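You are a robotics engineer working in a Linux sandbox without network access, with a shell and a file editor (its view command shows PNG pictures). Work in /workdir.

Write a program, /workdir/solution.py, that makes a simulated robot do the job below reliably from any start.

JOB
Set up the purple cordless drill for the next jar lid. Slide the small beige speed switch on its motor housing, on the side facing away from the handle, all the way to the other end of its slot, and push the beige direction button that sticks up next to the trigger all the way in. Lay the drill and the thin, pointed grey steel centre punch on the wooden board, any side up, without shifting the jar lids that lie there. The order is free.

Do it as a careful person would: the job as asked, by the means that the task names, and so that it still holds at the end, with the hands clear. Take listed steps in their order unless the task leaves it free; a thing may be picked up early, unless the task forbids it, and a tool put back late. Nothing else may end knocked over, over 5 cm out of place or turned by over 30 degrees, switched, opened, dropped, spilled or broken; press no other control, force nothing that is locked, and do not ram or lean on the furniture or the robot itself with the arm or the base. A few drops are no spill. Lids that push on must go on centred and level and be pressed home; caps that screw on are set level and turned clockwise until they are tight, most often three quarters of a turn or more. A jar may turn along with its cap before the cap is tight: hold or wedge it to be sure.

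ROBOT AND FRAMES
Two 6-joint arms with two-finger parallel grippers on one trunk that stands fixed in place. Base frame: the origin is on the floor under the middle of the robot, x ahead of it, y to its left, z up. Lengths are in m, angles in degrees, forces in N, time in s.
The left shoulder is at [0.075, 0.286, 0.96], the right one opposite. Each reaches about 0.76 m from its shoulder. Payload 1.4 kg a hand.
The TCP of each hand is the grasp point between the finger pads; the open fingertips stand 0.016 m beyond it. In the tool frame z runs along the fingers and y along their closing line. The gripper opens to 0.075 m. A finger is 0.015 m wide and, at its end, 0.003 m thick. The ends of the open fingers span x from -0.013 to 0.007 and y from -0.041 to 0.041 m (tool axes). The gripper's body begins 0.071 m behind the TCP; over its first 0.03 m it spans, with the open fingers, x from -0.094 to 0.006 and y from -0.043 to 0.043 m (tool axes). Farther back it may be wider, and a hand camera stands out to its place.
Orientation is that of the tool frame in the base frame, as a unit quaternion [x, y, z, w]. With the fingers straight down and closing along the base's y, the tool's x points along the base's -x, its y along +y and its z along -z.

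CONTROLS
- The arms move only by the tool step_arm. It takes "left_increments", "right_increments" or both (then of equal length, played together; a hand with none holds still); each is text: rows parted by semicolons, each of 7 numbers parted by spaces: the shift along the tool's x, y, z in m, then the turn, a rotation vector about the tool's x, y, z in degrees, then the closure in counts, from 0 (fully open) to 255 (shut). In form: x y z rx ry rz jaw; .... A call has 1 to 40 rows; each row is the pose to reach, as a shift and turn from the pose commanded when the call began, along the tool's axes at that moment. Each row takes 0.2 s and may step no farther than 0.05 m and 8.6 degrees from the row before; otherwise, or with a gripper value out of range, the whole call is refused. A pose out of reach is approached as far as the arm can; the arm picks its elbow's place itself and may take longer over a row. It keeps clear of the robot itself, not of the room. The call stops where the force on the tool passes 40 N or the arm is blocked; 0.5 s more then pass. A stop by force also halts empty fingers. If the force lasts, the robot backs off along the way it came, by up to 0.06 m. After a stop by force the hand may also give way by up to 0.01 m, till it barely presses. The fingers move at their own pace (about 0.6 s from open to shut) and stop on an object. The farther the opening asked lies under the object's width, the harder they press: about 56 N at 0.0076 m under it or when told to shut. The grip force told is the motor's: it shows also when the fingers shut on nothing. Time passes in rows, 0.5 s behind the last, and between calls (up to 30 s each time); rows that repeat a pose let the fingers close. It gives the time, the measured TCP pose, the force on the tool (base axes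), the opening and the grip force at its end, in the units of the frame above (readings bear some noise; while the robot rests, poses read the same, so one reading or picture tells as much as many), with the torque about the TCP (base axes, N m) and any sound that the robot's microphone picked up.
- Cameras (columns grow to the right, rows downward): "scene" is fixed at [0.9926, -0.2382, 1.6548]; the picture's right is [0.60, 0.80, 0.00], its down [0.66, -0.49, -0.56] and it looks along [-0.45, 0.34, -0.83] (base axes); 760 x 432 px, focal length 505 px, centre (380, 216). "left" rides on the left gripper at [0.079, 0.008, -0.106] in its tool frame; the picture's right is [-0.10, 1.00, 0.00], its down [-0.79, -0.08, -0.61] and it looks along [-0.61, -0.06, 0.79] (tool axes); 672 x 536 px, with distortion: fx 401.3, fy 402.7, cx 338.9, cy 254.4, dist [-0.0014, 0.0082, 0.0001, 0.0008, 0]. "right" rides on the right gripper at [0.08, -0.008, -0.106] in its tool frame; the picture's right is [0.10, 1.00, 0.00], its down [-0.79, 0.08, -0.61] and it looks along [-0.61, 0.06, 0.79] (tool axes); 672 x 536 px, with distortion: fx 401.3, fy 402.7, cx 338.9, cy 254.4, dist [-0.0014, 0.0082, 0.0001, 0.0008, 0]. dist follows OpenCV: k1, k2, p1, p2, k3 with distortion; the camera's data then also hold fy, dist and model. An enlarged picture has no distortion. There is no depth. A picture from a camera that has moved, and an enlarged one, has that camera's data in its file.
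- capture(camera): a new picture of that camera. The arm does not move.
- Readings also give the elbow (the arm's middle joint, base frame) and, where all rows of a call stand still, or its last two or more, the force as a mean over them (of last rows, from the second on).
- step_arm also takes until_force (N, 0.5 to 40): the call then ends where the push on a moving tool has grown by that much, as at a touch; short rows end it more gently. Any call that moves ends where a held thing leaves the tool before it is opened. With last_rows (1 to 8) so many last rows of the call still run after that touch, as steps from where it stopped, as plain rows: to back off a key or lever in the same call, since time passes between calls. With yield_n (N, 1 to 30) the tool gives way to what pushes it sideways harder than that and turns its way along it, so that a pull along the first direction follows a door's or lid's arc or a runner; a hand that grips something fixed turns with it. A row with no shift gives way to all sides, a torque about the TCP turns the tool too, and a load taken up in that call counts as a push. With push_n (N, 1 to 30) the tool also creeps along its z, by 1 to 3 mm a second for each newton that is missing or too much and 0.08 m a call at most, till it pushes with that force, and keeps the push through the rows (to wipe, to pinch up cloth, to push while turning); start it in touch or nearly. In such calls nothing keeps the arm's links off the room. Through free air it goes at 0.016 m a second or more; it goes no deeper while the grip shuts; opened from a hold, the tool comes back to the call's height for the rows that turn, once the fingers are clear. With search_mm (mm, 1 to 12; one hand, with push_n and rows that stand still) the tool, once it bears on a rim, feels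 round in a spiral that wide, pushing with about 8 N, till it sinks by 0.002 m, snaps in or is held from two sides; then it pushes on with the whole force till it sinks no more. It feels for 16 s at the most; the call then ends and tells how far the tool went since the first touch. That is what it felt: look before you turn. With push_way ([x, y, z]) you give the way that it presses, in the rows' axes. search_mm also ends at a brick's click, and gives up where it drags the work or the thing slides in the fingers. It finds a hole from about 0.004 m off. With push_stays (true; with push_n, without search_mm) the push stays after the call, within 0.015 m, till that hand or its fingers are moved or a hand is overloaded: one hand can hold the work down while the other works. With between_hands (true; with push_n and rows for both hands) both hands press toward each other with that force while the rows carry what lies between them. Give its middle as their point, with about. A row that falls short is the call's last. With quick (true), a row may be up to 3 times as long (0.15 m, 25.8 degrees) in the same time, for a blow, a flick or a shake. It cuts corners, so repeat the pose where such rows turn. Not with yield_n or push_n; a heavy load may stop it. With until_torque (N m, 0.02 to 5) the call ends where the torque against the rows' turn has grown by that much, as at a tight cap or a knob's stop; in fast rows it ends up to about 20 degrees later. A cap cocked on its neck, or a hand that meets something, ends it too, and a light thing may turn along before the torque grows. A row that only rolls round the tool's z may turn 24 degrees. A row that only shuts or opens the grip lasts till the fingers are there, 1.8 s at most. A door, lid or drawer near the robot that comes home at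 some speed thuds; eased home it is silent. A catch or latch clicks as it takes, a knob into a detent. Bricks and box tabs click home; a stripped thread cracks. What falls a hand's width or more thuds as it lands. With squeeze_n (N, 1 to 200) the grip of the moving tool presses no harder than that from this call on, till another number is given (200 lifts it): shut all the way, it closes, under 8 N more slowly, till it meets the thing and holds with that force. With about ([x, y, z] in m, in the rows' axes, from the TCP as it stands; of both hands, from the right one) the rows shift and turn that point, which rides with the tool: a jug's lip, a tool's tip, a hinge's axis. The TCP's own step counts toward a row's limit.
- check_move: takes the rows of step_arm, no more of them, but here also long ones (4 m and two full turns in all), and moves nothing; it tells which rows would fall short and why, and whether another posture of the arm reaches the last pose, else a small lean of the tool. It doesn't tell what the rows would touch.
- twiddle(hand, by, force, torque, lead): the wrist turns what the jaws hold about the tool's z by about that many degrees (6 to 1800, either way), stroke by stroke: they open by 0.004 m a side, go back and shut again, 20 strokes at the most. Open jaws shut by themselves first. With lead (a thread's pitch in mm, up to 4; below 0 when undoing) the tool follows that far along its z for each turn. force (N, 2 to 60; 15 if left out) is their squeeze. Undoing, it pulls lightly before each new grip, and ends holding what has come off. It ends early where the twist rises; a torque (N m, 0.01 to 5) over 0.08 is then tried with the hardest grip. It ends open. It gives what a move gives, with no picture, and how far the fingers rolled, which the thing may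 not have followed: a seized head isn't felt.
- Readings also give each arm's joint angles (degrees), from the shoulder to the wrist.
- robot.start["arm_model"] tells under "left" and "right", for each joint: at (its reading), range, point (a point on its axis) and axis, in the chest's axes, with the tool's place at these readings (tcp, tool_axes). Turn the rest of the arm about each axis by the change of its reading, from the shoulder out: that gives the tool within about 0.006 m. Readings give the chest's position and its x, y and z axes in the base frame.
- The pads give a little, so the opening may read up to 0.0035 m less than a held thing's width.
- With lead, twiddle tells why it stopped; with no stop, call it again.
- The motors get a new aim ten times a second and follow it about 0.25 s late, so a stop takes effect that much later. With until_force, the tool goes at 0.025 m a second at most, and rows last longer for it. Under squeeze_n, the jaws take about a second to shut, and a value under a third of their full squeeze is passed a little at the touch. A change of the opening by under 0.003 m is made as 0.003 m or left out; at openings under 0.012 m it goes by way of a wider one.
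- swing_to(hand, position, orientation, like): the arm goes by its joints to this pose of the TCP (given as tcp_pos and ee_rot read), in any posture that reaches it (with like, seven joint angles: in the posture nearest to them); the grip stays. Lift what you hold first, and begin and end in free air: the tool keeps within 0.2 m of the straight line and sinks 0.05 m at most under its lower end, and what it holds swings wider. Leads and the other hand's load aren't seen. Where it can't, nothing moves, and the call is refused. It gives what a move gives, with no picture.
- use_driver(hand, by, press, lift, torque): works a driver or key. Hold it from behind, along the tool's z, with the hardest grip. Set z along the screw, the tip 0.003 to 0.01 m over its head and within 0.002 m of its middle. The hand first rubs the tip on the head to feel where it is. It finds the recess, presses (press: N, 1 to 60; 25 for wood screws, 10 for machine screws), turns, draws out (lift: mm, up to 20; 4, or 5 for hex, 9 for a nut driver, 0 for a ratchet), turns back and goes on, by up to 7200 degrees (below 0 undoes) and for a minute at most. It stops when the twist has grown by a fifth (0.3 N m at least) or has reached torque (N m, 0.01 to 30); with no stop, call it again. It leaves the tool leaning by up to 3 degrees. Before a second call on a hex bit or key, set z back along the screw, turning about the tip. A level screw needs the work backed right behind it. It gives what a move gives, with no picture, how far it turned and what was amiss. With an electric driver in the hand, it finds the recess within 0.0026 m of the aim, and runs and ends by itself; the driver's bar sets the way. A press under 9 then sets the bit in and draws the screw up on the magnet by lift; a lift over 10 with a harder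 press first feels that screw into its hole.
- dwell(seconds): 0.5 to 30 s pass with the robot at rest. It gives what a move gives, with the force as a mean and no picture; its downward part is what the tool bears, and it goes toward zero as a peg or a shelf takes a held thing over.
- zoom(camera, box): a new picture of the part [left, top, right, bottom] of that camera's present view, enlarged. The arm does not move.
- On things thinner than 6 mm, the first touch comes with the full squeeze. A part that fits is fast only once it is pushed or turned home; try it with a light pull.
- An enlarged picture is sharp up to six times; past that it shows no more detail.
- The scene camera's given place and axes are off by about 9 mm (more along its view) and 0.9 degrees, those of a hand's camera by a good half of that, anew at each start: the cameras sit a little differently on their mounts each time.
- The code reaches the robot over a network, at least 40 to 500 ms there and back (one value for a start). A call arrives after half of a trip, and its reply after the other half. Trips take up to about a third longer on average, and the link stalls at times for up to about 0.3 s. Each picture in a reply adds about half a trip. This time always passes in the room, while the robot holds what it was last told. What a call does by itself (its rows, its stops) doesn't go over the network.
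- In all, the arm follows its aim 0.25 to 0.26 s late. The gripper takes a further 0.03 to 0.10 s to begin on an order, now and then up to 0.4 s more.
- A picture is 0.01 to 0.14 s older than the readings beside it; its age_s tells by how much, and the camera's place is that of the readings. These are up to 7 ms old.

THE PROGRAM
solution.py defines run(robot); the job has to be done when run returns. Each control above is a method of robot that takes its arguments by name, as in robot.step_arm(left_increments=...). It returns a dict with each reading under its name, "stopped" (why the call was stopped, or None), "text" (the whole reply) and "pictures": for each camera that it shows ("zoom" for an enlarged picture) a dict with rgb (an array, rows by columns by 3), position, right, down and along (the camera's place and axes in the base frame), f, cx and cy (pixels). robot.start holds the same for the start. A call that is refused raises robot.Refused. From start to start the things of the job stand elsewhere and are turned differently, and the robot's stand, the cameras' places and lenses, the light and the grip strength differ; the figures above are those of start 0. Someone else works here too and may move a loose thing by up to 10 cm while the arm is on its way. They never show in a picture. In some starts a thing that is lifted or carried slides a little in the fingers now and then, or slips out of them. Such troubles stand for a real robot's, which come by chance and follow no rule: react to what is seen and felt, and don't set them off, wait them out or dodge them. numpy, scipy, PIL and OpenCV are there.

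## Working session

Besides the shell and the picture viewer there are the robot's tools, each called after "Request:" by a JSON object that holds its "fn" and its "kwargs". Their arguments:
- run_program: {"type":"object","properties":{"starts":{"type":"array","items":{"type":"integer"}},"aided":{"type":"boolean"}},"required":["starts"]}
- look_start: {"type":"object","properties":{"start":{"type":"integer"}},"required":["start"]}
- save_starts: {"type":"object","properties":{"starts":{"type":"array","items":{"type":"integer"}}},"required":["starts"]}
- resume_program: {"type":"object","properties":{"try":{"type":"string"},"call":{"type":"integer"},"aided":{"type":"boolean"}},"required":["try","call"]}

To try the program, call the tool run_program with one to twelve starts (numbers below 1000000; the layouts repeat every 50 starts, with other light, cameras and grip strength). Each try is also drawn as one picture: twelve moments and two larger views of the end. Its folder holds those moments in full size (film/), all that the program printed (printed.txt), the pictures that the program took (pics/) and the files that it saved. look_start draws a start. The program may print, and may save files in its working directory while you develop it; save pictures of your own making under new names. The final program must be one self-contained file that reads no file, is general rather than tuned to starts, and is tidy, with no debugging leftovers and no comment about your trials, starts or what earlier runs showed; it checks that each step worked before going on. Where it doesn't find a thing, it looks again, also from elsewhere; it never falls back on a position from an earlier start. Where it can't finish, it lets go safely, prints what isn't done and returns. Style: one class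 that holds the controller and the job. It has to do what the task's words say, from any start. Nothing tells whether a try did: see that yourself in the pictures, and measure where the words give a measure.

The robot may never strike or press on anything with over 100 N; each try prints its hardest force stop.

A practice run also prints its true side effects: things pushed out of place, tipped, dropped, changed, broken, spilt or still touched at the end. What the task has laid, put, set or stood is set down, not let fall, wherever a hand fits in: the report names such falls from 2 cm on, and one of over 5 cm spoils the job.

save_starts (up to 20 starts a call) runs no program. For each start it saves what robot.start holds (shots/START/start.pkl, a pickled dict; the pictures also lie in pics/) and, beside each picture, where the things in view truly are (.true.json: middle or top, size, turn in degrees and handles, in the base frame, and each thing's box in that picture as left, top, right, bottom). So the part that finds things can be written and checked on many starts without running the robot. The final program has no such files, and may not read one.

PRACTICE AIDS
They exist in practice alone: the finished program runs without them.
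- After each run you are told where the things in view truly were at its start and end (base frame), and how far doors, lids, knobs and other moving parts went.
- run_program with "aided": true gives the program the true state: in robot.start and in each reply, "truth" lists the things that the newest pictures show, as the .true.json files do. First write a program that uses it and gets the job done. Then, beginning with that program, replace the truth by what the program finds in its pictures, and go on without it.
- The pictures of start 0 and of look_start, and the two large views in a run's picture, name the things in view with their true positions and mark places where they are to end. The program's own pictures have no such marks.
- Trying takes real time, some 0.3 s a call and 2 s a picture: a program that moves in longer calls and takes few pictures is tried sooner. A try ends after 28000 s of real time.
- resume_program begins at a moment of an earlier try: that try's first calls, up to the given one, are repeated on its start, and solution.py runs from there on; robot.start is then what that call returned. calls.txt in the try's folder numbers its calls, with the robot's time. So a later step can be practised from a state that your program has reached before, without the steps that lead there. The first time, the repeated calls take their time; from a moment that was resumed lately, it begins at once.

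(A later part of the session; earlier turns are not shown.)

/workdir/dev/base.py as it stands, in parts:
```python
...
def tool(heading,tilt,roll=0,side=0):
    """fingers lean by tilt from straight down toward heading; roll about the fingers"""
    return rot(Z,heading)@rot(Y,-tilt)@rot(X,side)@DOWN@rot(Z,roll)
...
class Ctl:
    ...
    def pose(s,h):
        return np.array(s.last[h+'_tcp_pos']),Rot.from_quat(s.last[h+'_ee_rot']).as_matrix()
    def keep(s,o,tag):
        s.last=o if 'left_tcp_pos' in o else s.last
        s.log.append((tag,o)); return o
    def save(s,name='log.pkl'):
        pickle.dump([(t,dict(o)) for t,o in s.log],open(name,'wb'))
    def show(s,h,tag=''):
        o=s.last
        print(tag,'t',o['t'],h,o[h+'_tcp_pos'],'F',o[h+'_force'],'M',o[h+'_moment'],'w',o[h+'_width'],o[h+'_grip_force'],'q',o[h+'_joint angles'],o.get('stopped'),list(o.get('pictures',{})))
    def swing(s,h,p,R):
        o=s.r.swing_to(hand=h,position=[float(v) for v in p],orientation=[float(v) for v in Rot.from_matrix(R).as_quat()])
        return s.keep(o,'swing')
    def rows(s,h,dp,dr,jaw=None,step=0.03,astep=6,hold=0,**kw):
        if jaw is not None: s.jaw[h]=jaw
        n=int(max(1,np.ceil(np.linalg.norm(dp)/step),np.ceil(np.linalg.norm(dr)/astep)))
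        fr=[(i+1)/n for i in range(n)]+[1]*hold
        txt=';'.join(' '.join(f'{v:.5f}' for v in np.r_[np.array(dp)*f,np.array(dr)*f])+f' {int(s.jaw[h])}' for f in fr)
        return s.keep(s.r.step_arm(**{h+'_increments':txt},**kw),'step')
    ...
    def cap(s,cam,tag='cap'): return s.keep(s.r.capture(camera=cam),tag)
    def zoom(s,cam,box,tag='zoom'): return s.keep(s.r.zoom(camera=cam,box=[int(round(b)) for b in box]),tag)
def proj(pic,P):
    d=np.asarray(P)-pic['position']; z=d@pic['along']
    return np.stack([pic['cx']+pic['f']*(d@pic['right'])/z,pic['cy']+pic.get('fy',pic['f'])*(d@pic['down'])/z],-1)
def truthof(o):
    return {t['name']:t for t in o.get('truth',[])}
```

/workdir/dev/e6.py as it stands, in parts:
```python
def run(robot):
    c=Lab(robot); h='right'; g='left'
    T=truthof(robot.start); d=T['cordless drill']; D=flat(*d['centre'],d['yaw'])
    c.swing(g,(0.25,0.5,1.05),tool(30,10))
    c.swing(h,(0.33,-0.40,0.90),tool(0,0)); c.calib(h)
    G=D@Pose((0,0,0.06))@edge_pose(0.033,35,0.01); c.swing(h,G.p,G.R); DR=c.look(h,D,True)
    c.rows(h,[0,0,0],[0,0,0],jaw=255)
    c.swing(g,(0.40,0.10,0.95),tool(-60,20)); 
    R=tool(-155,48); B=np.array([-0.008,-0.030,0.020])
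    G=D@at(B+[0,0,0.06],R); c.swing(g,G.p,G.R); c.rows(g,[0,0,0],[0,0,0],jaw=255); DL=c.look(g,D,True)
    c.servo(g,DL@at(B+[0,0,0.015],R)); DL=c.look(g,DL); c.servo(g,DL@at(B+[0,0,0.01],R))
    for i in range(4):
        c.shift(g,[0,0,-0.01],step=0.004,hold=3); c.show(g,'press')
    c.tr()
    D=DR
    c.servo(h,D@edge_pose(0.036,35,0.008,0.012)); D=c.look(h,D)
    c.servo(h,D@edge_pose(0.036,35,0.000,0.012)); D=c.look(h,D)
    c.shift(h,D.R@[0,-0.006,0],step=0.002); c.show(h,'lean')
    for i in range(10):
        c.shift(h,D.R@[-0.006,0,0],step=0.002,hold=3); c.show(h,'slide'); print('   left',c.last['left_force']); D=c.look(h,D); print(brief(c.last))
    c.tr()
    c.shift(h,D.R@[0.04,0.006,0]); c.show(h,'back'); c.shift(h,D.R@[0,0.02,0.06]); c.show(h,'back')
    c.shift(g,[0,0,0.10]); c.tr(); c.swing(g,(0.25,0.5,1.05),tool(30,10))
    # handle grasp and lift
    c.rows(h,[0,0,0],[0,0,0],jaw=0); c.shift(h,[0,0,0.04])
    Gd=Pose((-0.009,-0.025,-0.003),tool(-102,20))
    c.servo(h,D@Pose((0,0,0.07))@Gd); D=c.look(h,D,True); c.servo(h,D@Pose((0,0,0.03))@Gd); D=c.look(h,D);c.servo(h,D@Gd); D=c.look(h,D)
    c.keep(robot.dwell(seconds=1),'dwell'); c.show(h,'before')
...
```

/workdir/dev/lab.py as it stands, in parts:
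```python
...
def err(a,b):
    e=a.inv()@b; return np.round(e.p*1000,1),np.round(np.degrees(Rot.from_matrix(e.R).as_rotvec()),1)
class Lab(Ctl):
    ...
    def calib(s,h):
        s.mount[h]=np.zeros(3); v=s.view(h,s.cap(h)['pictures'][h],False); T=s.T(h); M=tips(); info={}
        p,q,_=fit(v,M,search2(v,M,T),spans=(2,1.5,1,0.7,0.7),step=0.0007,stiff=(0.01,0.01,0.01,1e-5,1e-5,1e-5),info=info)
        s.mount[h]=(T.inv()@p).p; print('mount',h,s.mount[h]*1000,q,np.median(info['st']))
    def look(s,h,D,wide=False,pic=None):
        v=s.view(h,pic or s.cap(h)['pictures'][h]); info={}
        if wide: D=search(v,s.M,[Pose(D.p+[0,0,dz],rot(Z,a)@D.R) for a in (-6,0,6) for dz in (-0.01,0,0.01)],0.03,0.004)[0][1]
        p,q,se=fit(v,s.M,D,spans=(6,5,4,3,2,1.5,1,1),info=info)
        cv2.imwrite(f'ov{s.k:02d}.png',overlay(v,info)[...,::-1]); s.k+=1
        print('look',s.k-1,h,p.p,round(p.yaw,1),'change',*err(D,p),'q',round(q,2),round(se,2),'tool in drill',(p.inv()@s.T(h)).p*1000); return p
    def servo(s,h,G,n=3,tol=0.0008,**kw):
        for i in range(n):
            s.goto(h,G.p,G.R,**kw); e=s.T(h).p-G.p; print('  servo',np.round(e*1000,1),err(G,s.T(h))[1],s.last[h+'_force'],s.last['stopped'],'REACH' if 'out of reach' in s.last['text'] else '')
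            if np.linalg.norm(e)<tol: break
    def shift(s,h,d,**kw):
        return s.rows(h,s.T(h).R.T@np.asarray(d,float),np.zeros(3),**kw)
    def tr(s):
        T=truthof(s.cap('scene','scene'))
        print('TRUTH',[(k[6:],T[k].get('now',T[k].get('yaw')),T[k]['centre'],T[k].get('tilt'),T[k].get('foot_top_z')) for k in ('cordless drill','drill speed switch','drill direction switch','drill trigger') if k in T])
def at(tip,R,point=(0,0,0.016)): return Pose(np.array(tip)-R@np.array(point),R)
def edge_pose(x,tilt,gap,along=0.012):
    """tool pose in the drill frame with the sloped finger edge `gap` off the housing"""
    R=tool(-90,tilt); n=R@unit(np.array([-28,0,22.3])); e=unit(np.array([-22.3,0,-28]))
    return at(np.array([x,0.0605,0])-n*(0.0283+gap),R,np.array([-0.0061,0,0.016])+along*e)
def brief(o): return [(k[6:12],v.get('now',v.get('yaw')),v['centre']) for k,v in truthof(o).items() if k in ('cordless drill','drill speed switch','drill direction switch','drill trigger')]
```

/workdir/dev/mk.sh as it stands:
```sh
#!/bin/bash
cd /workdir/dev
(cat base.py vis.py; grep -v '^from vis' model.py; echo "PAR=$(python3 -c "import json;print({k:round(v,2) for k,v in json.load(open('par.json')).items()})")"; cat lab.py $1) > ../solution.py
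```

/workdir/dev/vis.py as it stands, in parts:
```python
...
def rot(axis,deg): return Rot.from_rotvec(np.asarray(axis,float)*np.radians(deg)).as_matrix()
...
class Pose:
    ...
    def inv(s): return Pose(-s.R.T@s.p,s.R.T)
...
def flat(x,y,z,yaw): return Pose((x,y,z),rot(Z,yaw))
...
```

View /workdir/view/a.png

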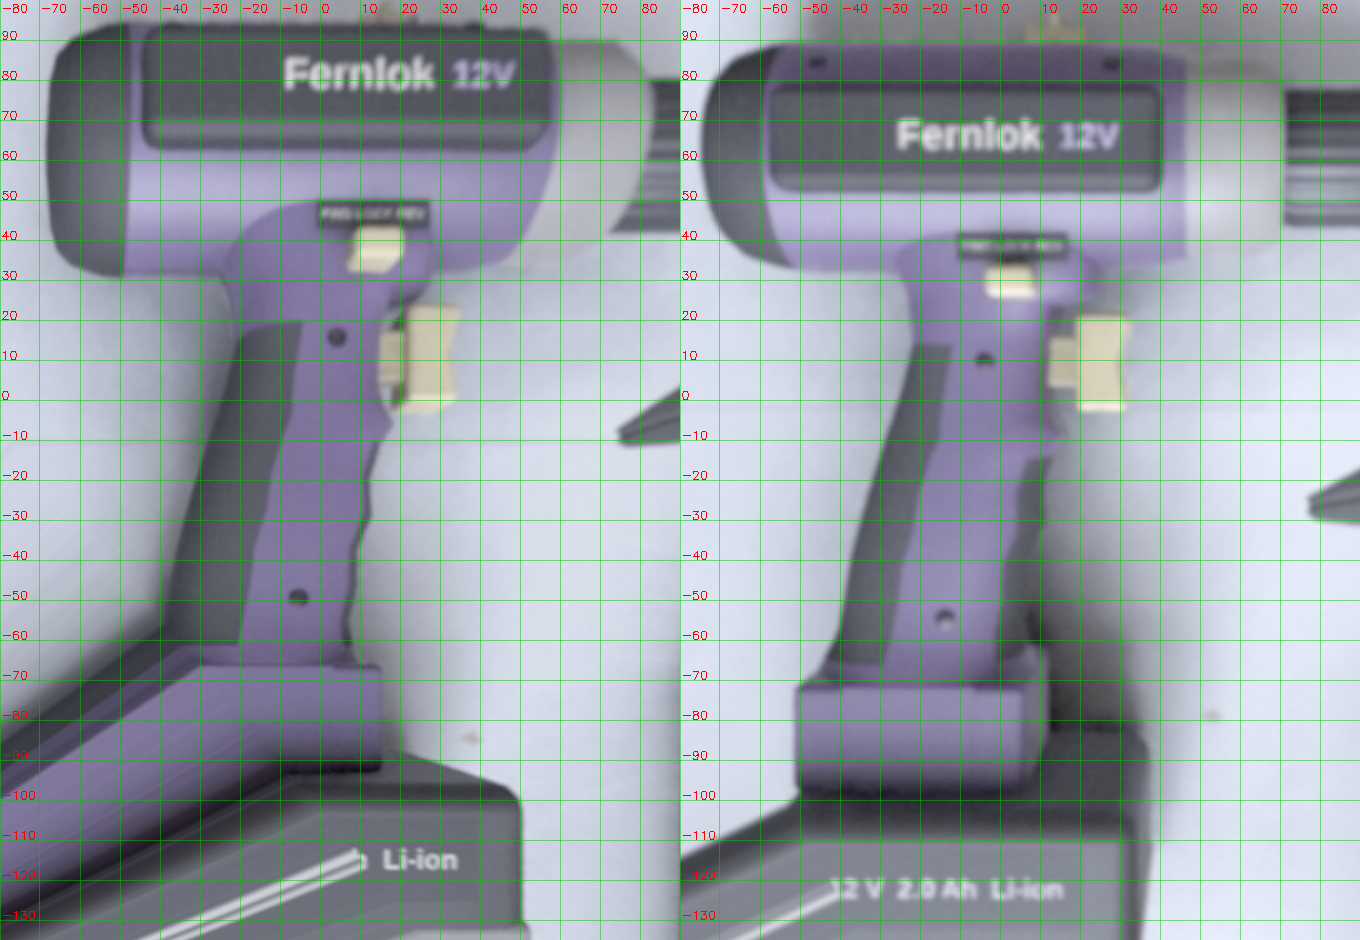

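```bash
cd /workdir/dev; cat > e7.py <<'E'
U=np.array([0.208,0.978,0]); 
def G(s,head,tilt,z=-0.004,side=0): return Pose(np.array([-0.0035,0.0007,z])+U*s,tool(head,tilt,0,side))
def tilt(c):
    T=truthof(c.cap('scene','scene')); d=T['cordless drill']; return d['tilt'],d['foot_top_z'],d['centre'],d['yaw'],T.get('drill trigger',{}).get('now')
def grasp(c,h,D,Gd):
    c.rows(h,[0,0,0],[0,0,0],jaw=0)
    c.servo(h,D@Pose((0,0,0.075))@Gd,n=2); D=c.look(h,D,True); c.servo(h,D@Pose((0,0,0.035))@Gd,n=2); D=c.look(h,D);c.servo(h,D@Pose((0,0,0.012))@Gd,n=2); D=c.look(h,D)
    c.servo(h,D@Gd,n=3); c.rows(h,[0,0,0],[0,0,0],jaw=255); c.show(h,'grip'); print('got',((D.inv()@c.T(h)).p-Gd.p)*1000); return D
def trial(c,h,D,Gd,tag):
    D=grasp(c,h,D,Gd); T0=c.T(h)
    c.shift(h,[0,0,0.09],step=0.008,hold=2); print('RESULT',tag,'lift',tilt(c),c.T(h).p-T0.p,c.last[h+'_force'],c.last[h+'_width'])
    c.keep(c.r.dwell(seconds=6),'dwell'); print('RESULT',tag,'wait',tilt(c),c.last[h+'_force'],c.last[h+'_moment'],err(T0,c.T(h)))
    c.shift(h,[0,0,-0.098],step=0.008,hold=2); print('RESULT',tag,'down',tilt(c),c.last[h+'_force'],c.T(h).p-T0.p)
    D=c.T(h)@T0.inv()@D; D=flat(*D.p,D.yaw)
    c.rows(h,[0,0,0],[0,0,0],jaw=0); c.shift(h,[0,0,0.08]); return D
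def run(robot):
    c=Lab(robot); h='right'; g='left'
    T=truthof(robot.start); d=T['cordless drill']; D=flat(*d['centre'],d['yaw'])
    c.swing(g,(0.25,0.5,1.05),tool(30,10))
    c.swing(h,(0.33,-0.40,0.90),tool(0,0)); c.calib(h)
    c.swing(g,(0.30,0.15,0.86),tool(-30,0)); c.calib(g); c.swing(g,(0.25,0.5,1.05),tool(30,10))
    D=trial(c,h,D,G(-0.012,-102,10),'G1 t10 s-12')
    D=trial(c,h,D,G(-0.016,-102,30),'G1 t30 s-16')
    D=trial(c,h,D,G(-0.012,-102,10,0.006),'G1 t10 s-12 shallow')
    Gd=G(-0.012,-102,10); D=grasp(c,h,D,Gd); H=c.T(h).inv()@D
    c.shift(h,[0,0,0.025],step=0.008); E=flat(0.36,-0.15,D.p[2]+0.012,175); c.servo(h,E@H.inv(),n=2,step=0.01,astep=4)
    c.shift(h,[0,0,-0.032],step=0.008,hold=2); D=c.T(h)@H; D=flat(*D.p,D.yaw); c.rows(h,[0,0,0],[0,0,0],jaw=0); c.shift(h,[0,0,0.09]); print(tilt(c))
    c.swing(h,(0.28,-0.45,0.98),tool(30,10)); 
    Q=D@Pose((0,0,0.09))@G(-0.02,78,30); c.swing(g,Q.p,Q.R)
    DL=trial(c,g,D,G(-0.022,78,35,0),'G2 t35 s-22')
    DL=trial(c,g,DL,G(-0.027,78,22,0),'G2 t22 s-27')
    Q=D@Pose((0,0,0.06))@edge_pose(0.033,40,0.03)
    DL=grasp(c,g,DL,G(-0.024,78,32,0))
    for i in range(3):
        c.shift(g,[0,0,-0.01],step=0.004,hold=3); c.show(g,'press')
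    print(tilt(c)); c.save()
    c.swing(h,Q.p,Q.R); D=c.look(h,flat(*DL.p,DL.yaw),True); c.rows(h,[0,0,0],[0,0,0],jaw=255)
    c.servo(h,D@edge_pose(0.036,40,0.008,0.008)); D=c.look(h,D)
    c.servo(h,D@edge_pose(0.036,40,0.000,0.008)); D=c.look(h,D)
    c.shift(h,D.R@[0,-0.006,0],step=0.002); c.show(h,'lean')
    for i in range(10):
        c.shift(h,D.R@[-0.006,0,0],step=0.002,hold=3); c.show(h,'slide'); print('   left',c.last['left_force']); D=c.look(h,D); print(brief(c.last))
    c.tr()
    c.shift(h,D.R@[0.04,0.006,0]); c.show(h,'back'); c.shift(h,D.R@[0,0.02,0.06]); c.show(h,'back')
    c.save()
E
./mk.sh e7.py
```

```text
(no output)
```

Request:
{"fn": "run_program", "kwargs": {"starts": [23], "aided": true}}

```text
start 23: the program ran to its end; ended at 257 s after 190 calls; force stops 0; side effects: drill is still touched; drill chuck is still touched; picture: runs/011_start23/film.png
truly, at the start (base frame, m): drill speed switch middle [0.322, -0.174, 0.793], slid to 0.0 (shut 0.0, open 0.009); drill direction switch middle [0.383, -0.182, 0.797], slid to 0.004 (shut -0.004, open 0.004); cordless drill middle [0.412, -0.188, 0.793], turned 90.0 degrees; backing board top [0.734, 0.053, 0.793], turned 179.0 degrees; centre punch middle [0.491, 0.295, 0.765], turned 123.0 degrees; pine backing board middle [0.684, 0.053, 0.776], turned 179.0 degrees; drill chuck middle [0.351, -0.091, 0.793], turned to -0.0 degrees (shut 0.0, open 360.0); drill trigger middle [0.401, -0.165, 0.793], slid to -0.0 (shut 0.0, open 0.007); battery pack middle [0.509, -0.194, 0.793], turned 90.0 degrees; screw band middle [0.526, -0.007, 0.801], turned -106.0 degrees; pilot-holed jar lid middle [0.526, -0.007, 0.796], turned -106.0 degrees; screw band middle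 [0.62, 0.095, 0.801], turned -120.0 degrees; drilled jar lid middle [0.62, 0.095, 0.796], turned -120.0 degrees
truly, at the end (base frame, m): drill speed switch middle [0.318, -0.217, 0.793], slid to 0.0 (shut 0.0, open 0.009); drill direction switch middle [0.338, -0.159, 0.797], slid to 0.004 (shut -0.004, open 0.004); cordless drill middle [0.35, -0.131, 0.793], turned 168.0 degrees; backing board top [0.734, 0.053, 0.793], turned 179.0 degrees; centre punch middle [0.491, 0.295, 0.765], turned 123.0 degrees; pine backing board middle [0.684, 0.053, 0.776], turned 179.0 degrees; drill trigger middle [0.325, -0.137, 0.793], slid to -0.0 (shut 0.0, open 0.007); battery pack middle [0.376, -0.038, 0.793], turned 168.0 degrees; drill chuck middle [0.242, -0.171, 0.793], turned to -1.7 degrees (shut 0.0, open 360.0); pilot-holed jar lid middle [0.526, -0.007, 0.796], turned -106.0 degrees; screw band middle [0.526, -0.007, 0.801], turned -106.0 degrees; drilled jar lid middle [0.62, 0.095, 0.796], turned -120.0 degrees; screw band middle [0.62, 0.095, 0.801], turned -120.0 degrees; original almond milk bottle middle [0.56, -0.53, 0.871], turned -105.0 degrees; clippers handle middle [0.713, -0.3, 0.765], turned to 20.0 degrees (shut 0.0, open 20.0); wire clippers middle [0.749, -0.312, 0.765], turned 70.0 degrees
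truly, parts that move: drill speed switch slides from 0 (shut) to 9 (open) mm: 0 at the start, 0 to 0.4 on the way, 0 at the end; drill direction switch slides from -4 (shut) to 4 (open) mm: 4 at the start, 4 to 4 on the way, 4 at the end; drill chuck turns from 0 (shut) to 360 (open) degrees: -0 at the start, -2 to -0 on the way, -1.7 at the end; drill trigger slides from 0 (shut) to 7 (open) mm: -0 at the start, -0 to -0 on the way, -0 at the end; clippers handle turns from 0 (shut) to 20 (open) degrees: 20 at the start, 20 to 20 on the way, 20 at the end
 t 245.3 right [0.3036, -0.2236, 0.7891] F [-7.2, -1.7, 3.9] M [0.07, 0.08, 0.01] w 0.0 42.2 q [3.8, 13.0, 0.0, 140.7, 21.7, 55.3, -73.5] None []
   left [0.3, 2.0, 10.5]
look 30 right [ 0.3496 -0.1245  0.7865] 171.1 change [ 0.1 -0.  -0.5] [ 0.2 -0.   0.2] q 0.64 0.72 tool in drill [ 30.0862 105.0828  -2.6006]
[('speed ', 0.0, [0.318, -0.217, 0.793]), ('direct', 0.004, [0.338, -0.159, 0.797]), ('ss dri', 168.0, [0.35, -0.131, 0.793]), ('trigge', -0.0, [0.325, -0.137, 0.793])]
slide t 248.1 right [0.3058, -0.2244, 0.7897] F [-8.6, -1.9, 2.8] M [0.06, 0.08, -0.01] w 0.0 42.2 q [3.7, 13.7, 0.0, 139.5, 22.8, 55.4, -73.7] None []
   left [0.5, 2.9, 10.5]
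look 31 right [ 0.3496 -0.124   0.7872] 171.3 change [ 0.1 -0.4  0.7] [-0.6 -0.1  0.1] q 0.59 0.73 tool in drill [ 27.8617 105.931   -1.8367]
[('speed ', -0.0, [0.318, -0.217, 0.793]), ('direct', 0.004, [0.338, -0.159, 0.797]), ('ss dri', 168.0, [0.35, -0.131, 0.793]), ('trigge', -0.0, [0.325, -0.137, 0.793])]
slide t 250.9 right [0.3066, -0.2249, 0.7897] F [-10.3, -0.8, 1.5] M [0.08, 0.08, -0.08] w 0.0 42.6 q [3.5, 14.7, 0.0, 138.1, 24.6, 55.4, -73.9] None []
   left [0.2, 2.4, 11.0]
look 32 right [ 0.3502 -0.1248  0.7873] 171.1 change [-0.7  0.7  0. ] [-0.1  0.  -0.1] q 0.54 0.74 tool in drill [ 27.4645 105.6869  -1.7168]
[('speed ', 0.0003, [0.318, -0.217, 0.793]), ('direct', 0.004, [0.338, -0.159, 0.797]), ('ss dri', 168.0, [0.35, -0.131, 0.793]), ('trigge', -0.0, [0.325, -0.137, 0.793])]
slide t 253.6 right [0.3068, -0.2251, 0.7899] F [-9.5, -0.9, 2.1] M [0.07, 0.08, 0.0] w 0.0 42.4 q [3.5, 15.5, 0.0, 136.9, 26.2, 55.4, -74.0] None []
   left [0.4, 2.7, 10.5]
look 33 right [ 0.3503 -0.1248  0.7872] 171.3 change [-0.1 -0.1 -0.1] [0.  0.  0.2] q 0.55 0.74 tool in drill [ 27.6873 105.8148  -1.4469]
[('speed ', 0.0004, [0.318, -0.217, 0.793]), ('direct', 0.004, [0.338, -0.159, 0.797]), ('ss dri', 168.0, [0.35, -0.131, 0.793]), ('trigge', -0.0, [0.325, -0.137, 0.793])]
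TRUTH [('ss drill', 168.0, [0.35, -0.131, 0.793], 90, [0.76, 0.826]), ('speed switch', 0.0004, [0.318, -0.217, 0.793], None, None), ('direction switch', 0.004, [0.338, -0.159, 0.797], None, None), ('trigger', -0.0, [0.325, -0.137, 0.793], None, None)]
back t 255.7 right [0.3067, -0.2244, 0.7887] F [2.0, -1.4, 0.6] M [0.04, 0.14, -0.03] w 0.0 42.3 q [3.7, 10.5, 0.0, 144.7, 15.6, 55.4, -73.8] None []
back t 257.1 right [0.309, -0.2382, 0.848] F [-2.2, 0.2, -1.6] M [-0.06, 0.03, 0.0] w 0.0 42.7 q [-0.4, -1.8, 0.0, 140.4, 32.2, 53.7, -79.7] None []
```

```bash
cd /workdir; cut -c1-250 runs/011*/printed.txt | sed -e 's/ q \[.*\] None \[\]//' | grep -E 'RESULT|got|grip|mount|press|slide|speed|REACH|lean|back'
```

```text
mount right [-3.6972  8.3162 -2.9777] 0.5544554455445545 0.2565778669688461
mount left [-3.4079  2.9213 10.7178] 0.8316831683168316 0.48779445850236547
grip t 21.1 right [0.4226, -0.1949, 0.7852] F [-2.4, -0.8, 2.7] M [-0.24, 0.08, 0.02] w 0.0408 54.9
got [-0.92    0.9611 -1.0803]
RESULT G1 t10 s-12 lift (75, [0.773, 0.9], [0.406, -0.191, 0.836], 89.0, -0.0) [-0.0091 -0.0039  0.0554] [0.6, -0.6, -13.5] 0.0408
RESULT G1 t10 s-12 wait (74, [0.772, 0.9], [0.406, -0.191, 0.836], 89.0, -0.0) [0.9, -0.5, -13.1] [-0.16, -0.13, -0.01] (array([ -0.1,  -7.5, -55.8]), array([1.8, 3.3, 0.1]))
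RESULT G1 t10 s-12 down (90, [0.759, 0.829], [0.416, -0.188, 0.794], 90.0, -0.0) [-1.7, -1.9, 4.8] [ 0.0035 -0.0006  0.0014]
grip t 52.4 right [0.4328, -0.1975, 0.7863] F [0.3, -0.7, 1.9] M [-0.06, 0.08, 0.07] w 0.0412 55.0
got [-0.3911 -0.0012  0.2426]
RESULT G1 t30 s-16 lift (63, [0.749, 0.908], [0.388, -0.197, 0.828], 89.0, -0.0) [-0.0308 -0.0084  0.0543] [-1.2, 0.0, -10.6] 0.0413
RESULT G1 t30 s-16 wait (63, [0.749, 0.908], [0.388, -0.197, 0.828], 89.0, -0.0) [-0.4, -0.7, -11.1] [-0.1, -0.04, -0.05] (array([ -0.9, -16.8, -60.7]), array([ 2.6,  7.5, -2.4]))
RESULT G1 t30 s-16 down (90, [0.759, 0.828], [0.414, -0.192, 0.793], 91.0, -0.0) [-6.6, -1.9, 10.8] [-0.0025 -0.0032  0.0012]
grip t 84.1 right [0.4249, -0.1992, 0.7953] F [-0.7, -0.2, 0.3] M [-0.03, -0.03, 0.04] w 0.0407 54.8
got [-1.1806  0.4991 -1.0624]
RESULT G1 t10 s-12 shallow lift (70, [0.767, 0.907], [0.411, -0.193, 0.837], 90.0, -0.0) [-0.0062 -0.0019  0.0565] [0.6, -0.5, -13.7] 0.0407
RESULT G1 t10 s-12 shallow wait (69, [0.767, 0.907], [0.411, -0.193, 0.837], 90.0, -0.0) [0.2, 0.4, -12.6] [-0.17, -0.15, -0.02] (array([ -2.8,  -5.5, -56.5]), array([1.8, 3.1, 0. ]))
RESULT G1 t10 s-12 shallow down (90, [0.758, 0.83], [0.421, -0.191, 0.794], 91.0, -0.0) [-1.1, -2.1, 4.0] [0.0059 0.001  0.0011]
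grip t 115.2 right [0.4317, -0.1993, 0.7852] F [1.8, -0.7, 0.0] M [0.04, -0.01, 0.0] w 0.0408 54.8
got [-1.0453  0.2051 -1.2593]
grip t 145.0 left [0.362, -0.1352, 0.7945] F [0.0, 1.6, -0.2] M [-0.23, -0.23, 0.11] w 0.0398 54.8
got [-1.4007  0.7986 -0.6495]
RESULT G2 t35 s-22 lift (68, [0.753, 0.885], [0.343, -0.131, 0.819], 170.0, -0.0) [-0.0062  0.015   0.0371] [-1.2, 1.5, -11.3] 0.04
RESULT G2 t35 s-22 wait (68, [0.753, 0.885], [0.343, -0.131, 0.819], 170.0, -0.0) [-0.5, 0.1, -10.9] [-0.04, -0.15, 0.05] (array([-12.2, -11.4, -36.9]), array([ 3.7,  4.5, -3.1]))
RESULT G2 t35 s-22 down (90, [0.76, 0.826], [0.347, -0.139, 0.793], 169.0, -0.0) [-0.9, 5.1, 5.8] [-0.0045  0.0068 -0.0011]
grip t 176.7 left [0.3611, -0.1188, 0.7925] F [-2.3, 2.7, -0.5] M [-0.04, -0.08, 0.0] w 0.0406 54.4
got [-0.3486 -0.7725 -2.6832]
RESULT G2 t22 s-27 lift (61, [0.749, 0.908], [0.34, -0.123, 0.829], 166.0, -0.0) [-0.0058  0.0119  0.0521] [-4.4, 4.9, -9.8] 0.0406
RESULT G2 t22 s-27 wait (61, [0.749, 0.908], [0.34, -0.123, 0.829], 166.0, -0.0) [-4.4, 3.9, -9.6] [0.04, -0.13, 0.07] (array([-12.1,  -9.4, -51.5]), array([ 3.6,  3.2, -1.7]))
RESULT G2 t22 s-27 down (91, [0.754, 0.84], [0.346, -0.13, 0.797], 168.0, -0.0) [6.1, -2.1, 7.0] [-0.0014  0.0066  0.0046]
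grip t 208.0 left [0.3618, -0.1187, 0.7933] F [-1.8, 2.3, 0.0] M [-0.04, -0.03, 0.02] w 0.04 54.9
got [-1.3227  0.8623 -0.5511]
press t 210.1 left [0.3615, -0.1189, 0.7929] F [0.0, 0.8, 4.0] M [0.08, 0.1, 0.01] w 0.04 55.2
press t 212.1 left [0.3616, -0.1191, 0.7924] F [-0.9, 1.7, 6.7] M [0.21, 0.12, -0.08] w 0.04 54.9
press t 214.0 left [0.3614, -0.1193, 0.7919] F [-0.8, 2.1, 9.9] M [0.3, 0.12, -0.18] w 0.04 54.6
lean t 226.7 right [0.2947, -0.2195, 0.7892] F [1.2, -7.2, 0.8] M [0.18, -0.04, 0.06] w 0.0 42.2
slide t 228.8 right [0.2949, -0.2198, 0.7893] F [-4.7, -3.5, 2.2] M [0.13, -0.1, 0.03] w 0.0 42.2
[('speed ', -0.0, [0.317, -0.217, 0.793]), ('direct', 0.004, [0.338, -0.159, 0.797]), ('ss dri', 168.0, [0.35, -0.131, 0.793]), ('trigge', -0.0, [0.325, -0.137, 0.793])]
slide t 231.7 right [0.2951, -0.2199, 0.7893] F [-6.2, -2.0, 3.8] M [0.07, -0.03, 0.01] w 0.0 42.3
[('speed ', -0.0, [0.317, -0.217, 0.793]), ('direct', 0.004, [0.338, -0.159, 0.797]), ('ss dri', 168.0, [0.35, -0.131, 0.793]), ('trigge', -0.0, [0.325, -0.137, 0.793])]
slide t 234.4 right [0.2959, -0.2206, 0.7894] F [-6.2, -2.3, 4.2] M [0.04, -0.05, 0.03] w 0.0 42.4
[('speed ', -0.0, [0.317, -0.217, 0.793]), ('direct', 0.004, [0.338, -0.159, 0.797]), ('ss dri', 168.0, [0.35, -0.131, 0.793]), ('trigge', -0.0, [0.325, -0.137, 0.793])]
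slide t 237.2 right [0.2966, -0.2211, 0.7894] F [-7.6, -1.5, 4.5] M [0.06, 0.0, 0.01] w 0.0 42.2
[('speed ', -0.0, [0.318, -0.217, 0.793]), ('direct', 0.004, [0.338, -0.159, 0.797]), ('ss dri', 168.0, [0.35, -0.131, 0.793]), ('trigge', -0.0, [0.325, -0.137, 0.793])]
slide t 240.0 right [0.2983, -0.2221, 0.7893] F [-7.0, -1.8, 4.1] M [0.02, 0.04, -0.02] w 0.0 42.4
[('speed ', -0.0, [0.318, -0.217, 0.793]), ('direct', 0.004, [0.338, -0.159, 0.797]), ('ss dri', 168.0, [0.35, -0.131, 0.793]), ('trigge', -0.0, [0.325, -0.137, 0.793])]
slide t 242.7 right [0.3, -0.223, 0.7893] F [-8.2, -1.7, 4.1] M [0.02, 0.11, -0.01] w 0.0 42.6
[('speed ', -0.0, [0.318, -0.217, 0.793]), ('direct', 0.004, [0.338, -0.159, 0.797]), ('ss dri', 168.0, [0.35, -0.131, 0.793]), ('trigge', -0.0, [0.325, -0.137, 0.793])]
slide t 245.3 right [0.3036, -0.2236, 0.7891] F [-7.2, -1.7, 3.9] M [0.07, 0.08, 0.01] w 0.0 42.2
[('speed ', 0.0, [0.318, -0.217, 0.793]), ('direct', 0.004, [0.338, -0.159, 0.797]), ('ss dri', 168.0, [0.35, -0.131, 0.793]), ('trigge', -0.0, [0.325, -0.137, 0.793])]
slide t 248.1 right [0.3058, -0.2244, 0.7897] F [-8.6, -1.9, 2.8] M [0.06, 0.08, -0.01] w 0.0 42.2
[('speed ', -0.0, [0.318, -0.217, 0.793]), ('direct', 0.004, [0.338, -0.159, 0.797]), ('ss dri', 168.0, [0.35, -0.131, 0.793]), ('trigge', -0.0, [0.325, -0.137, 0.793])]
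slide t 250.9 right [0.3066, -0.2249, 0.7897] F [-10.3, -0.8, 1.5] M [0.08, 0.08, -0.08] w 0.0 42.6
[('speed ', 0.0003, [0.318, -0.217, 0.793]), ('direct', 0.004, [0.338, -0.159, 0.797]), ('ss dri', 168.0, [0.35, -0.131, 0.793]), ('trigge', -0.0, [0.325, -0.137, 0.793])]
slide t 253.6 right [0.3068, -0.2251, 0.7899] F [-9.5, -0.9, 2.1] M [0.07, 0.08, 0.0] w 0.0 42.4
[('speed ', 0.0004, [0.318, -0.217, 0.793]), ('direct', 0.004, [0.338, -0.159, 0.797]), ('ss dri', 168.0, [0.35, -0.131, 0.793]), ('trigge', -0.0, [0.325, -0.137, 0.793])]
TRUTH [('ss drill', 168.0, [0.35, -0.131, 0.793], 90, [0.76, 0.826]), ('speed switch', 0.0004, [0.318, -0.217, 0.793], None, None), ('direction switch', 0.004, [0.338, -0.159, 0.797], None, None), ('trigger', -0.0, [0.325, -0.137, 0.793], None, None)
back t 255.7 right [0.3067, -0.2244, 0.7887] F [2.0, -1.4, 0.6] M [0.04, 0.14, -0.03] w 0.0 42.3
back t 257.1 right [0.309, -0.2382, 0.848] F [-2.2, 0.2, -1.6] M [-0.06, 0.03, 0.0] w 0.0 42.7
```

```bash
cd /workdir
tail -22 runs/011*/calls.txt | cut -c1-160
```

```text
169 229.2 s capture
170 231.7 s step_arm
171 231.9 s capture
172 234.4 s step_arm
173 234.7 s capture
174 237.2 s step_arm
175 237.5 s capture
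176 240.0 s step_arm
177 240.2 s capture
178 242.7 s step_arm
179 242.9 s capture
180 245.3 s step_arm
181 245.5 s capture
182 248.1 s step_arm
183 248.4 s capture
184 250.9 s step_arm
185 251.1 s capture
186 253.6 s step_arm
187 253.8 s capture
188 254.4 s capture
189 255.7 s step_arm
190 257.1 s step_arm
```

```bash
cd /workdir/dev; cat > e8.py <<'E'
def run(robot):
    c=Lab(robot); h='right'; g='left'; c.jaw={'left':255,'right':255}; c.mount={'right':np.array([-3.6972,8.3162,-2.9777])/1000,'left':np.array([-3.4079,2.9213,10.7178])/1000}
    D=flat(0.3503,-0.1248,0.7872,171.3)
    D=c.look(h,D); c.zoom(h,[220,130,460,320])
    c.shift(g,[0,0,-0.03],step=0.005,hold=3); c.show(g,'press')
    for i in range(9):
        c.shift(h,D.R@[-0.006,0,0],step=0.002,hold=3); c.show(h,'slide'); print('   left',c.last['left_force']); D=c.look(h,D); print(brief(c.last))
        if truthof(c.last)['drill speed switch']['now']>0.008: break
    c.zoom(h,[220,130,460,320])
    c.shift(h,D.R@[0.06,0.006,0]); c.show(h,'back'); c.shift(h,D.R@[0,0.02,0.02]); c.show(h,'back'); D=c.look(h,D); c.zoom(h,[220,80,460,270])
    p0,R0=c.pose(h)
    o=robot.check_move(right_increments=';'.join(' '.join(f'{v:.4f}' for v in R0.T@np.array([0,0.004*i,0.001*i]))+' 0 0 0 255' for i in range(1,30))); print({k:v for k,v in o.items() if k!='truth'})
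    c.save()
E
./mk.sh e8.py
```

```text
(no output)
```

Request:
{"fn": "resume_program", "kwargs": {"try": "011_start23", "call": 187, "aided": true}}

```text
start 23: the program ran to its end; ended at 267 s after 13 calls; force stops 0; side effects: drill is still touched; drill chuck is still touched; picture: runs/012_start23/film.png
truly, at the start (base frame, m): drill speed switch middle [0.322, -0.174, 0.793], slid to 0.0 (shut 0.0, open 0.009); drill direction switch middle [0.383, -0.182, 0.797], slid to 0.004 (shut -0.004, open 0.004); cordless drill middle [0.412, -0.188, 0.793], turned 90.0 degrees; backing board top [0.734, 0.053, 0.793], turned 179.0 degrees; centre punch middle [0.491, 0.295, 0.765], turned 123.0 degrees; pine backing board middle [0.684, 0.053, 0.776], turned 179.0 degrees; drill chuck middle [0.351, -0.091, 0.793], turned to -0.0 degrees (shut 0.0, open 360.0); drill trigger middle [0.401, -0.165, 0.793], slid to -0.0 (shut 0.0, open 0.007); battery pack middle [0.509, -0.194, 0.793], turned 90.0 degrees; screw band middle [0.526, -0.007, 0.801], turned -106.0 degrees; pilot-holed jar lid middle [0.526, -0.007, 0.796], turned -106.0 degrees; screw band middle [0.62, 0.095, 0.801], turned -120.0 degrees; drilled jar lid middle [0.62, 0.095, 0.796], turned -120.0 degrees
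truly, at the end (base frame, m): drill speed switch middle [0.327, -0.219, 0.793], slid to 0.009 (shut 0.0, open 0.009); drill direction switch middle [0.339, -0.159, 0.797], slid to 0.004 (shut -0.004, open 0.004); cordless drill middle [0.351, -0.131, 0.793], turned 168.0 degrees; backing board top [0.734, 0.053, 0.793], turned 179.0 degrees; centre punch middle [0.491, 0.295, 0.765], turned 123.0 degrees; pine backing board middle [0.684, 0.053, 0.776], turned 179.0 degrees; drill trigger middle [0.326, -0.137, 0.793], slid to -0.0 (shut 0.0, open 0.007); battery pack middle [0.376, -0.038, 0.793], turned 168.0 degrees; drill chuck middle [0.243, -0.171, 0.793], turned to -1.6 degrees (shut 0.0, open 360.0); pilot-holed jar lid middle [0.526, -0.007, 0.796], turned -106.0 degrees; screw band middle [0.526, -0.007, 0.801], turned -106.0 degrees; drilled jar lid middle [0.62, 0.095, 0.796], turned -120.0 degrees; screw band middle [0.62, 0.095, 0.801], turned -120.0 degrees; clippers handle middle [0.713, -0.3, 0.765], turned to 20.0 degrees (shut 0.0, open 20.0); wire clippers middle [0.749, -0.312, 0.765], turned 70.0 degrees
truly, parts that move: drill speed switch slides from 0 (shut) to 9 (open) mm: 0 at the start, 0 to 9 on the way, 9 at the end; drill direction switch slides from -4 (shut) to 4 (open) mm: 4 at the start, 4 to 4 on the way, 4 at the end; drill chuck turns from 0 (shut) to 360 (open) degrees: -0 at the start, -2 to -0 on the way, -1.6 at the end; drill trigger slides from 0 (shut) to 7 (open) mm: -0 at the start, -0 to -0 on the way, -0 at the end; clippers handle turns from 0 (shut) to 20 (open) degrees: 20 at the start, 20 to 20 on the way, 20 at the end
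look 0 right [ 0.3501 -0.1248  0.79  ] 171.2 change [0.2 0.  2.8] [ 0.3  2.4 -0.1] q 0.52 0.69 tool in drill [ 27.2924 105.7209   0.4003]
press t 257.5 left [0.3617, -0.1198, 0.7902] F [-1.8, 6.7, 20.3] M [0.42, -0.07, -0.17] w 0.04 54.7 q [48.6, 54.7, 0.0, 69.6, 40.3, 59.6, -61.7] None []
slide t 259.5 right [0.3075, -0.2256, 0.7898] F [-10.3, 0.3, 1.7] M [0.09, -0.12, 0.04] w 0.0 42.0 q [3.4, 16.4, 0.0, 135.7, 27.7, 55.3, -74.2] None []
   left [-2.2, 6.6, 20.8]
look 1 right [ 0.3507 -0.1251  0.79  ] 171.0 change [-0.6  0.2 -0. ] [ 0.   0.  -0.3] q 0.53 0.69 tool in drill [ 26.8551 106.0506   0.3354]
[('speed ', 0.0005, [0.319, -0.217, 0.793]), ('direct', 0.004, [0.339, -0.159, 0.797]), ('ss dri', 168.0, [0.35, -0.131, 0.793]), ('trigge', -0.0, [0.325, -0.137, 0.793])]
slide t 262.0 right [0.3167, -0.2279, 0.7922] F [-10.8, -1.1, 0.8] M [0.05, 0.01, 0.04] w 0.0 42.4 q [2.9, 17.2, 0.0, 133.7, 28.6, 55.5, -74.7] None []
   left [-1.6, 6.2, 20.3]
look 2 right [ 0.3512 -0.1259  0.7901] 171.0 change [-0.6  0.8 -0. ] [-0.2  0.   0. ] q 0.55 0.68 tool in drill [ 17.8961 106.1199   2.7126]
[('speed ', 0.009, [0.327, -0.219, 0.793]), ('direct', 0.004, [0.339, -0.159, 0.797]), ('ss dri', 168.0, [0.351, -0.131, 0.793]), ('trigge', -0.0, [0.326, -0.137, 0.793])]
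back t 264.4 right [0.3157, -0.2261, 0.7897] F [2.6, -4.8, 3.6] M [0.15, -0.05, 0.07] w 0.0 42.0 q [3.4, 9.7, 0.0, 145.8, 12.0, 55.7, -74.3] None []
back t 265.5 right [0.307, -0.2389, 0.8054] F [-0.6, 1.8, -4.2] M [-0.11, -0.05, -0.1] w 0.0 42.1 q [-0.5, 5.7, 0.0, 145.3, 20.0, 53.7, -79.9] None []
look 3 right [ 0.35   -0.1252  0.7884] 171.0 change [ 1.3 -0.6 -1.6] [ 0.9 -0.4 -0. ] q 0.5 0.76 tool in drill [ 23.9245 119.3932  15.7304]
{'stopped': None, 'text': 'right hand would fall short: row 28, 29 (row 28: the arm would meet the other arm; short by 0.004 m and 0.0 degrees; no clear posture reaches the last pose from here; it does with the tool turned by [-1.0, -12.0, -9.0] degrees about the base axes)', 'right hand would fall short': 'row 28, 29 (row 28: the arm would meet the other arm; short by 0.004 m and 0.0 degrees; no clear posture reaches the last pose from here; it does with the tool turned by [-1.0, -12.0, -9.0] degrees about the base axes)', 'pictures': {}}
```

```bash
cd /workdir; cut -c1-1500 runs/012*/printed.txt | sed -e 's/ q \[.*\] None \[\]//' 
```

```text
look 0 right [ 0.3501 -0.1248  0.79  ] 171.2 change [0.2 0.  2.8] [ 0.3  2.4 -0.1] q 0.52 0.69 tool in drill [ 27.2924 105.7209   0.4003]
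press t 257.5 left [0.3617, -0.1198, 0.7902] F [-1.8, 6.7, 20.3] M [0.42, -0.07, -0.17] w 0.04 54.7
slide t 259.5 right [0.3075, -0.2256, 0.7898] F [-10.3, 0.3, 1.7] M [0.09, -0.12, 0.04] w 0.0 42.0
   left [-2.2, 6.6, 20.8]
look 1 right [ 0.3507 -0.1251  0.79  ] 171.0 change [-0.6  0.2 -0. ] [ 0.   0.  -0.3] q 0.53 0.69 tool in drill [ 26.8551 106.0506   0.3354]
[('speed ', 0.0005, [0.319, -0.217, 0.793]), ('direct', 0.004, [0.339, -0.159, 0.797]), ('ss dri', 168.0, [0.35, -0.131, 0.793]), ('trigge', -0.0, [0.325, -0.137, 0.793])]
slide t 262.0 right [0.3167, -0.2279, 0.7922] F [-10.8, -1.1, 0.8] M [0.05, 0.01, 0.04] w 0.0 42.4
   left [-1.6, 6.2, 20.3]
look 2 right [ 0.3512 -0.1259  0.7901] 171.0 change [-0.6  0.8 -0. ] [-0.2  0.   0. ] q 0.55 0.68 tool in drill [ 17.8961 106.1199   2.7126]
[('speed ', 0.009, [0.327, -0.219, 0.793]), ('direct', 0.004, [0.339, -0.159, 0.797]), ('ss dri', 168.0, [0.351, -0.131, 0.793]), ('trigge', -0.0, [0.326, -0.137, 0.793])]
back t 264.4 right [0.3157, -0.2261, 0.7897] F [2.6, -4.8, 3.6] M [0.15, -0.05, 0.07] w 0.0 42.0
back t 265.5 right [0.307, -0.2389, 0.8054] F [-0.6, 1.8, -4.2] M [-0.11, -0.05, -0.1] w 0.0 42.1
look 3 right [ 0.35   -0.1252  0.7884] 171.0 change [ 1.3 -0.6 -1.6] [ 0.9 -0.4 -0. ] q 0.5 0.76 tool in drill [ 23.9245 119.3932  15.7304]
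{'stopped': None, 'text': 'right hand would fall short: row 28, 29 (row 28: the arm would meet the other arm; short by 0.004 m and 0.0 degrees; no clear posture reaches the last pose from here; it does with the tool turned by [-1.0, -12.0, -9.0] degrees about the base axes)', 'right hand would fall short': 'row 28, 29 (row 28: the arm would meet the other arm; short by 0.004 m and 0.0 degrees; no clear posture reaches the last pose from here; it does with the tool turned by [-1.0, -12.0, -9.0] degrees about the base axes)', 'pictures': {}}
```

```bash
cd /workdir/dev
cat > e9.py <<'E'
U=np.array([0.208,0.978,0]); 
def G(s,head,tilt,side=0,depth=-0.003):
    R=rot(U,side)@tool(head,tilt)
    E=np.array([0.006,0,depth]) if head<0 else np.array([-0.006-0.8*(0.016-depth),0,depth])
    return Pose(np.array([-0.0035,0.0007,0])+U*s-R@E,R)
def tilt(c):
    T=truthof(c.cap('scene','scene')); d=T['cordless drill']; return d['tilt'],d['foot_top_z'],d['centre'],d['yaw'],T.get('drill trigger',{}).get('now'),T.get('battery pack',{}).get('centre'),T.get('drill chuck',{}).get('centre')
def grasp(c,h,D,Gd):
    c.rows(h,[0,0,0],[0,0,0],jaw=0)
    c.servo(h,D@Gd@Pose((0,0,-0.10)),n=2); D=c.look(h,D,True); c.servo(h,D@Gd@Pose((0,0,-0.05)),n=2); D=c.look(h,D)
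    c.servo(h,D@Gd,n=3); c.rows(h,[0,0,0],[0,0,0],jaw=255); c.show(h,'grip'); print('got',((D.inv()@c.T(h)).p-Gd.p)*1000); return D
def trial(c,h,D,Gd,tag):
    D=grasp(c,h,D,Gd); T0=c.T(h)
    c.shift(h,[0,0,0.10],step=0.008,hold=2); c.servo(h,Pose(T0.p+[0,0,0.11],T0.R),n=2,step=0.008,astep=2)
    print('RESULT',tag,'lift',tilt(c),c.T(h).p-T0.p,c.last[h+'_force'],c.last[h+'_width'])
    uv=proj(c.last['pictures']['scene'],c.T(h).p); c.zoom('scene',[uv[0]-160,max(uv[1]-110,0),uv[0]+160,min(uv[1]+70,430)]); c.cap(h)
    c.servo(h,Pose(T0.p+[0,0,0.02],T0.R),n=1,step=0.008); c.servo(h,T0,n=3,step=0.005,astep=2,tol=0.003); print('RESULT',tag,'down',tilt(c),c.last[h+'_force'],c.T(h).p-T0.p)
    D=c.T(h)@T0.inv()@D; D=flat(*D.p,D.yaw)
    c.rows(h,[0,0,0],[0,0,0],jaw=0); c.rows(h,[0,0,-0.08],[0,0,0]); print('RESULT',tag,'free',tilt(c)); return D
def run(robot):
    c=Lab(robot); h='right'; g='left'; c.mount={'right':np.array([-3.6972,8.3162,-2.9777])/1000,'left':np.array([-3.4079,2.9213,10.7178])/1000}
    T=truthof(robot.start); d=T['cordless drill']; D=flat(*d['centre'],d['yaw'])
    print(robot.start['arm_model']['right'])
    c.swing(g,(0.25,0.5,1.05),tool(30,10))
    D=trial(c,h,D,G(-0.018,-102,30),'G1 t30')
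    D=trial(c,h,D,G(-0.018,-102,10,-30),'G1 t10 side-30')
    Gd=G(-0.014,-102,10); D=grasp(c,h,D,Gd); H=c.T(h).inv()@D
    c.shift(h,[0,0,0.025],step=0.008); E=flat(0.37,-0.15,D.p[2]+0.012,175); c.servo(h,E@H.inv(),n=2,step=0.01,astep=4)
    c.shift(h,[0,0,-0.032],step=0.008,hold=2); D=c.T(h)@H; D=flat(*D.p,D.yaw); c.rows(h,[0,0,0],[0,0,0],jaw=0); c.shift(h,[0,0,0.09]); print(tilt(c))
    c.swing(h,(0.18,-0.55,1.02),tool(-40,0)); 
    Q=D@Pose((0,0,0.09))@G(-0.02,78,30); c.swing(g,Q.p,Q.R)
    DL=trial(c,g,D,G(-0.012,78,38),'G2 t38')
    DL=trial(c,g,DL,G(-0.012,78,20,20),'G2 t20 side 20')
    c.save()
E
./mk.sh e9.py
```

```text
(no output)
```

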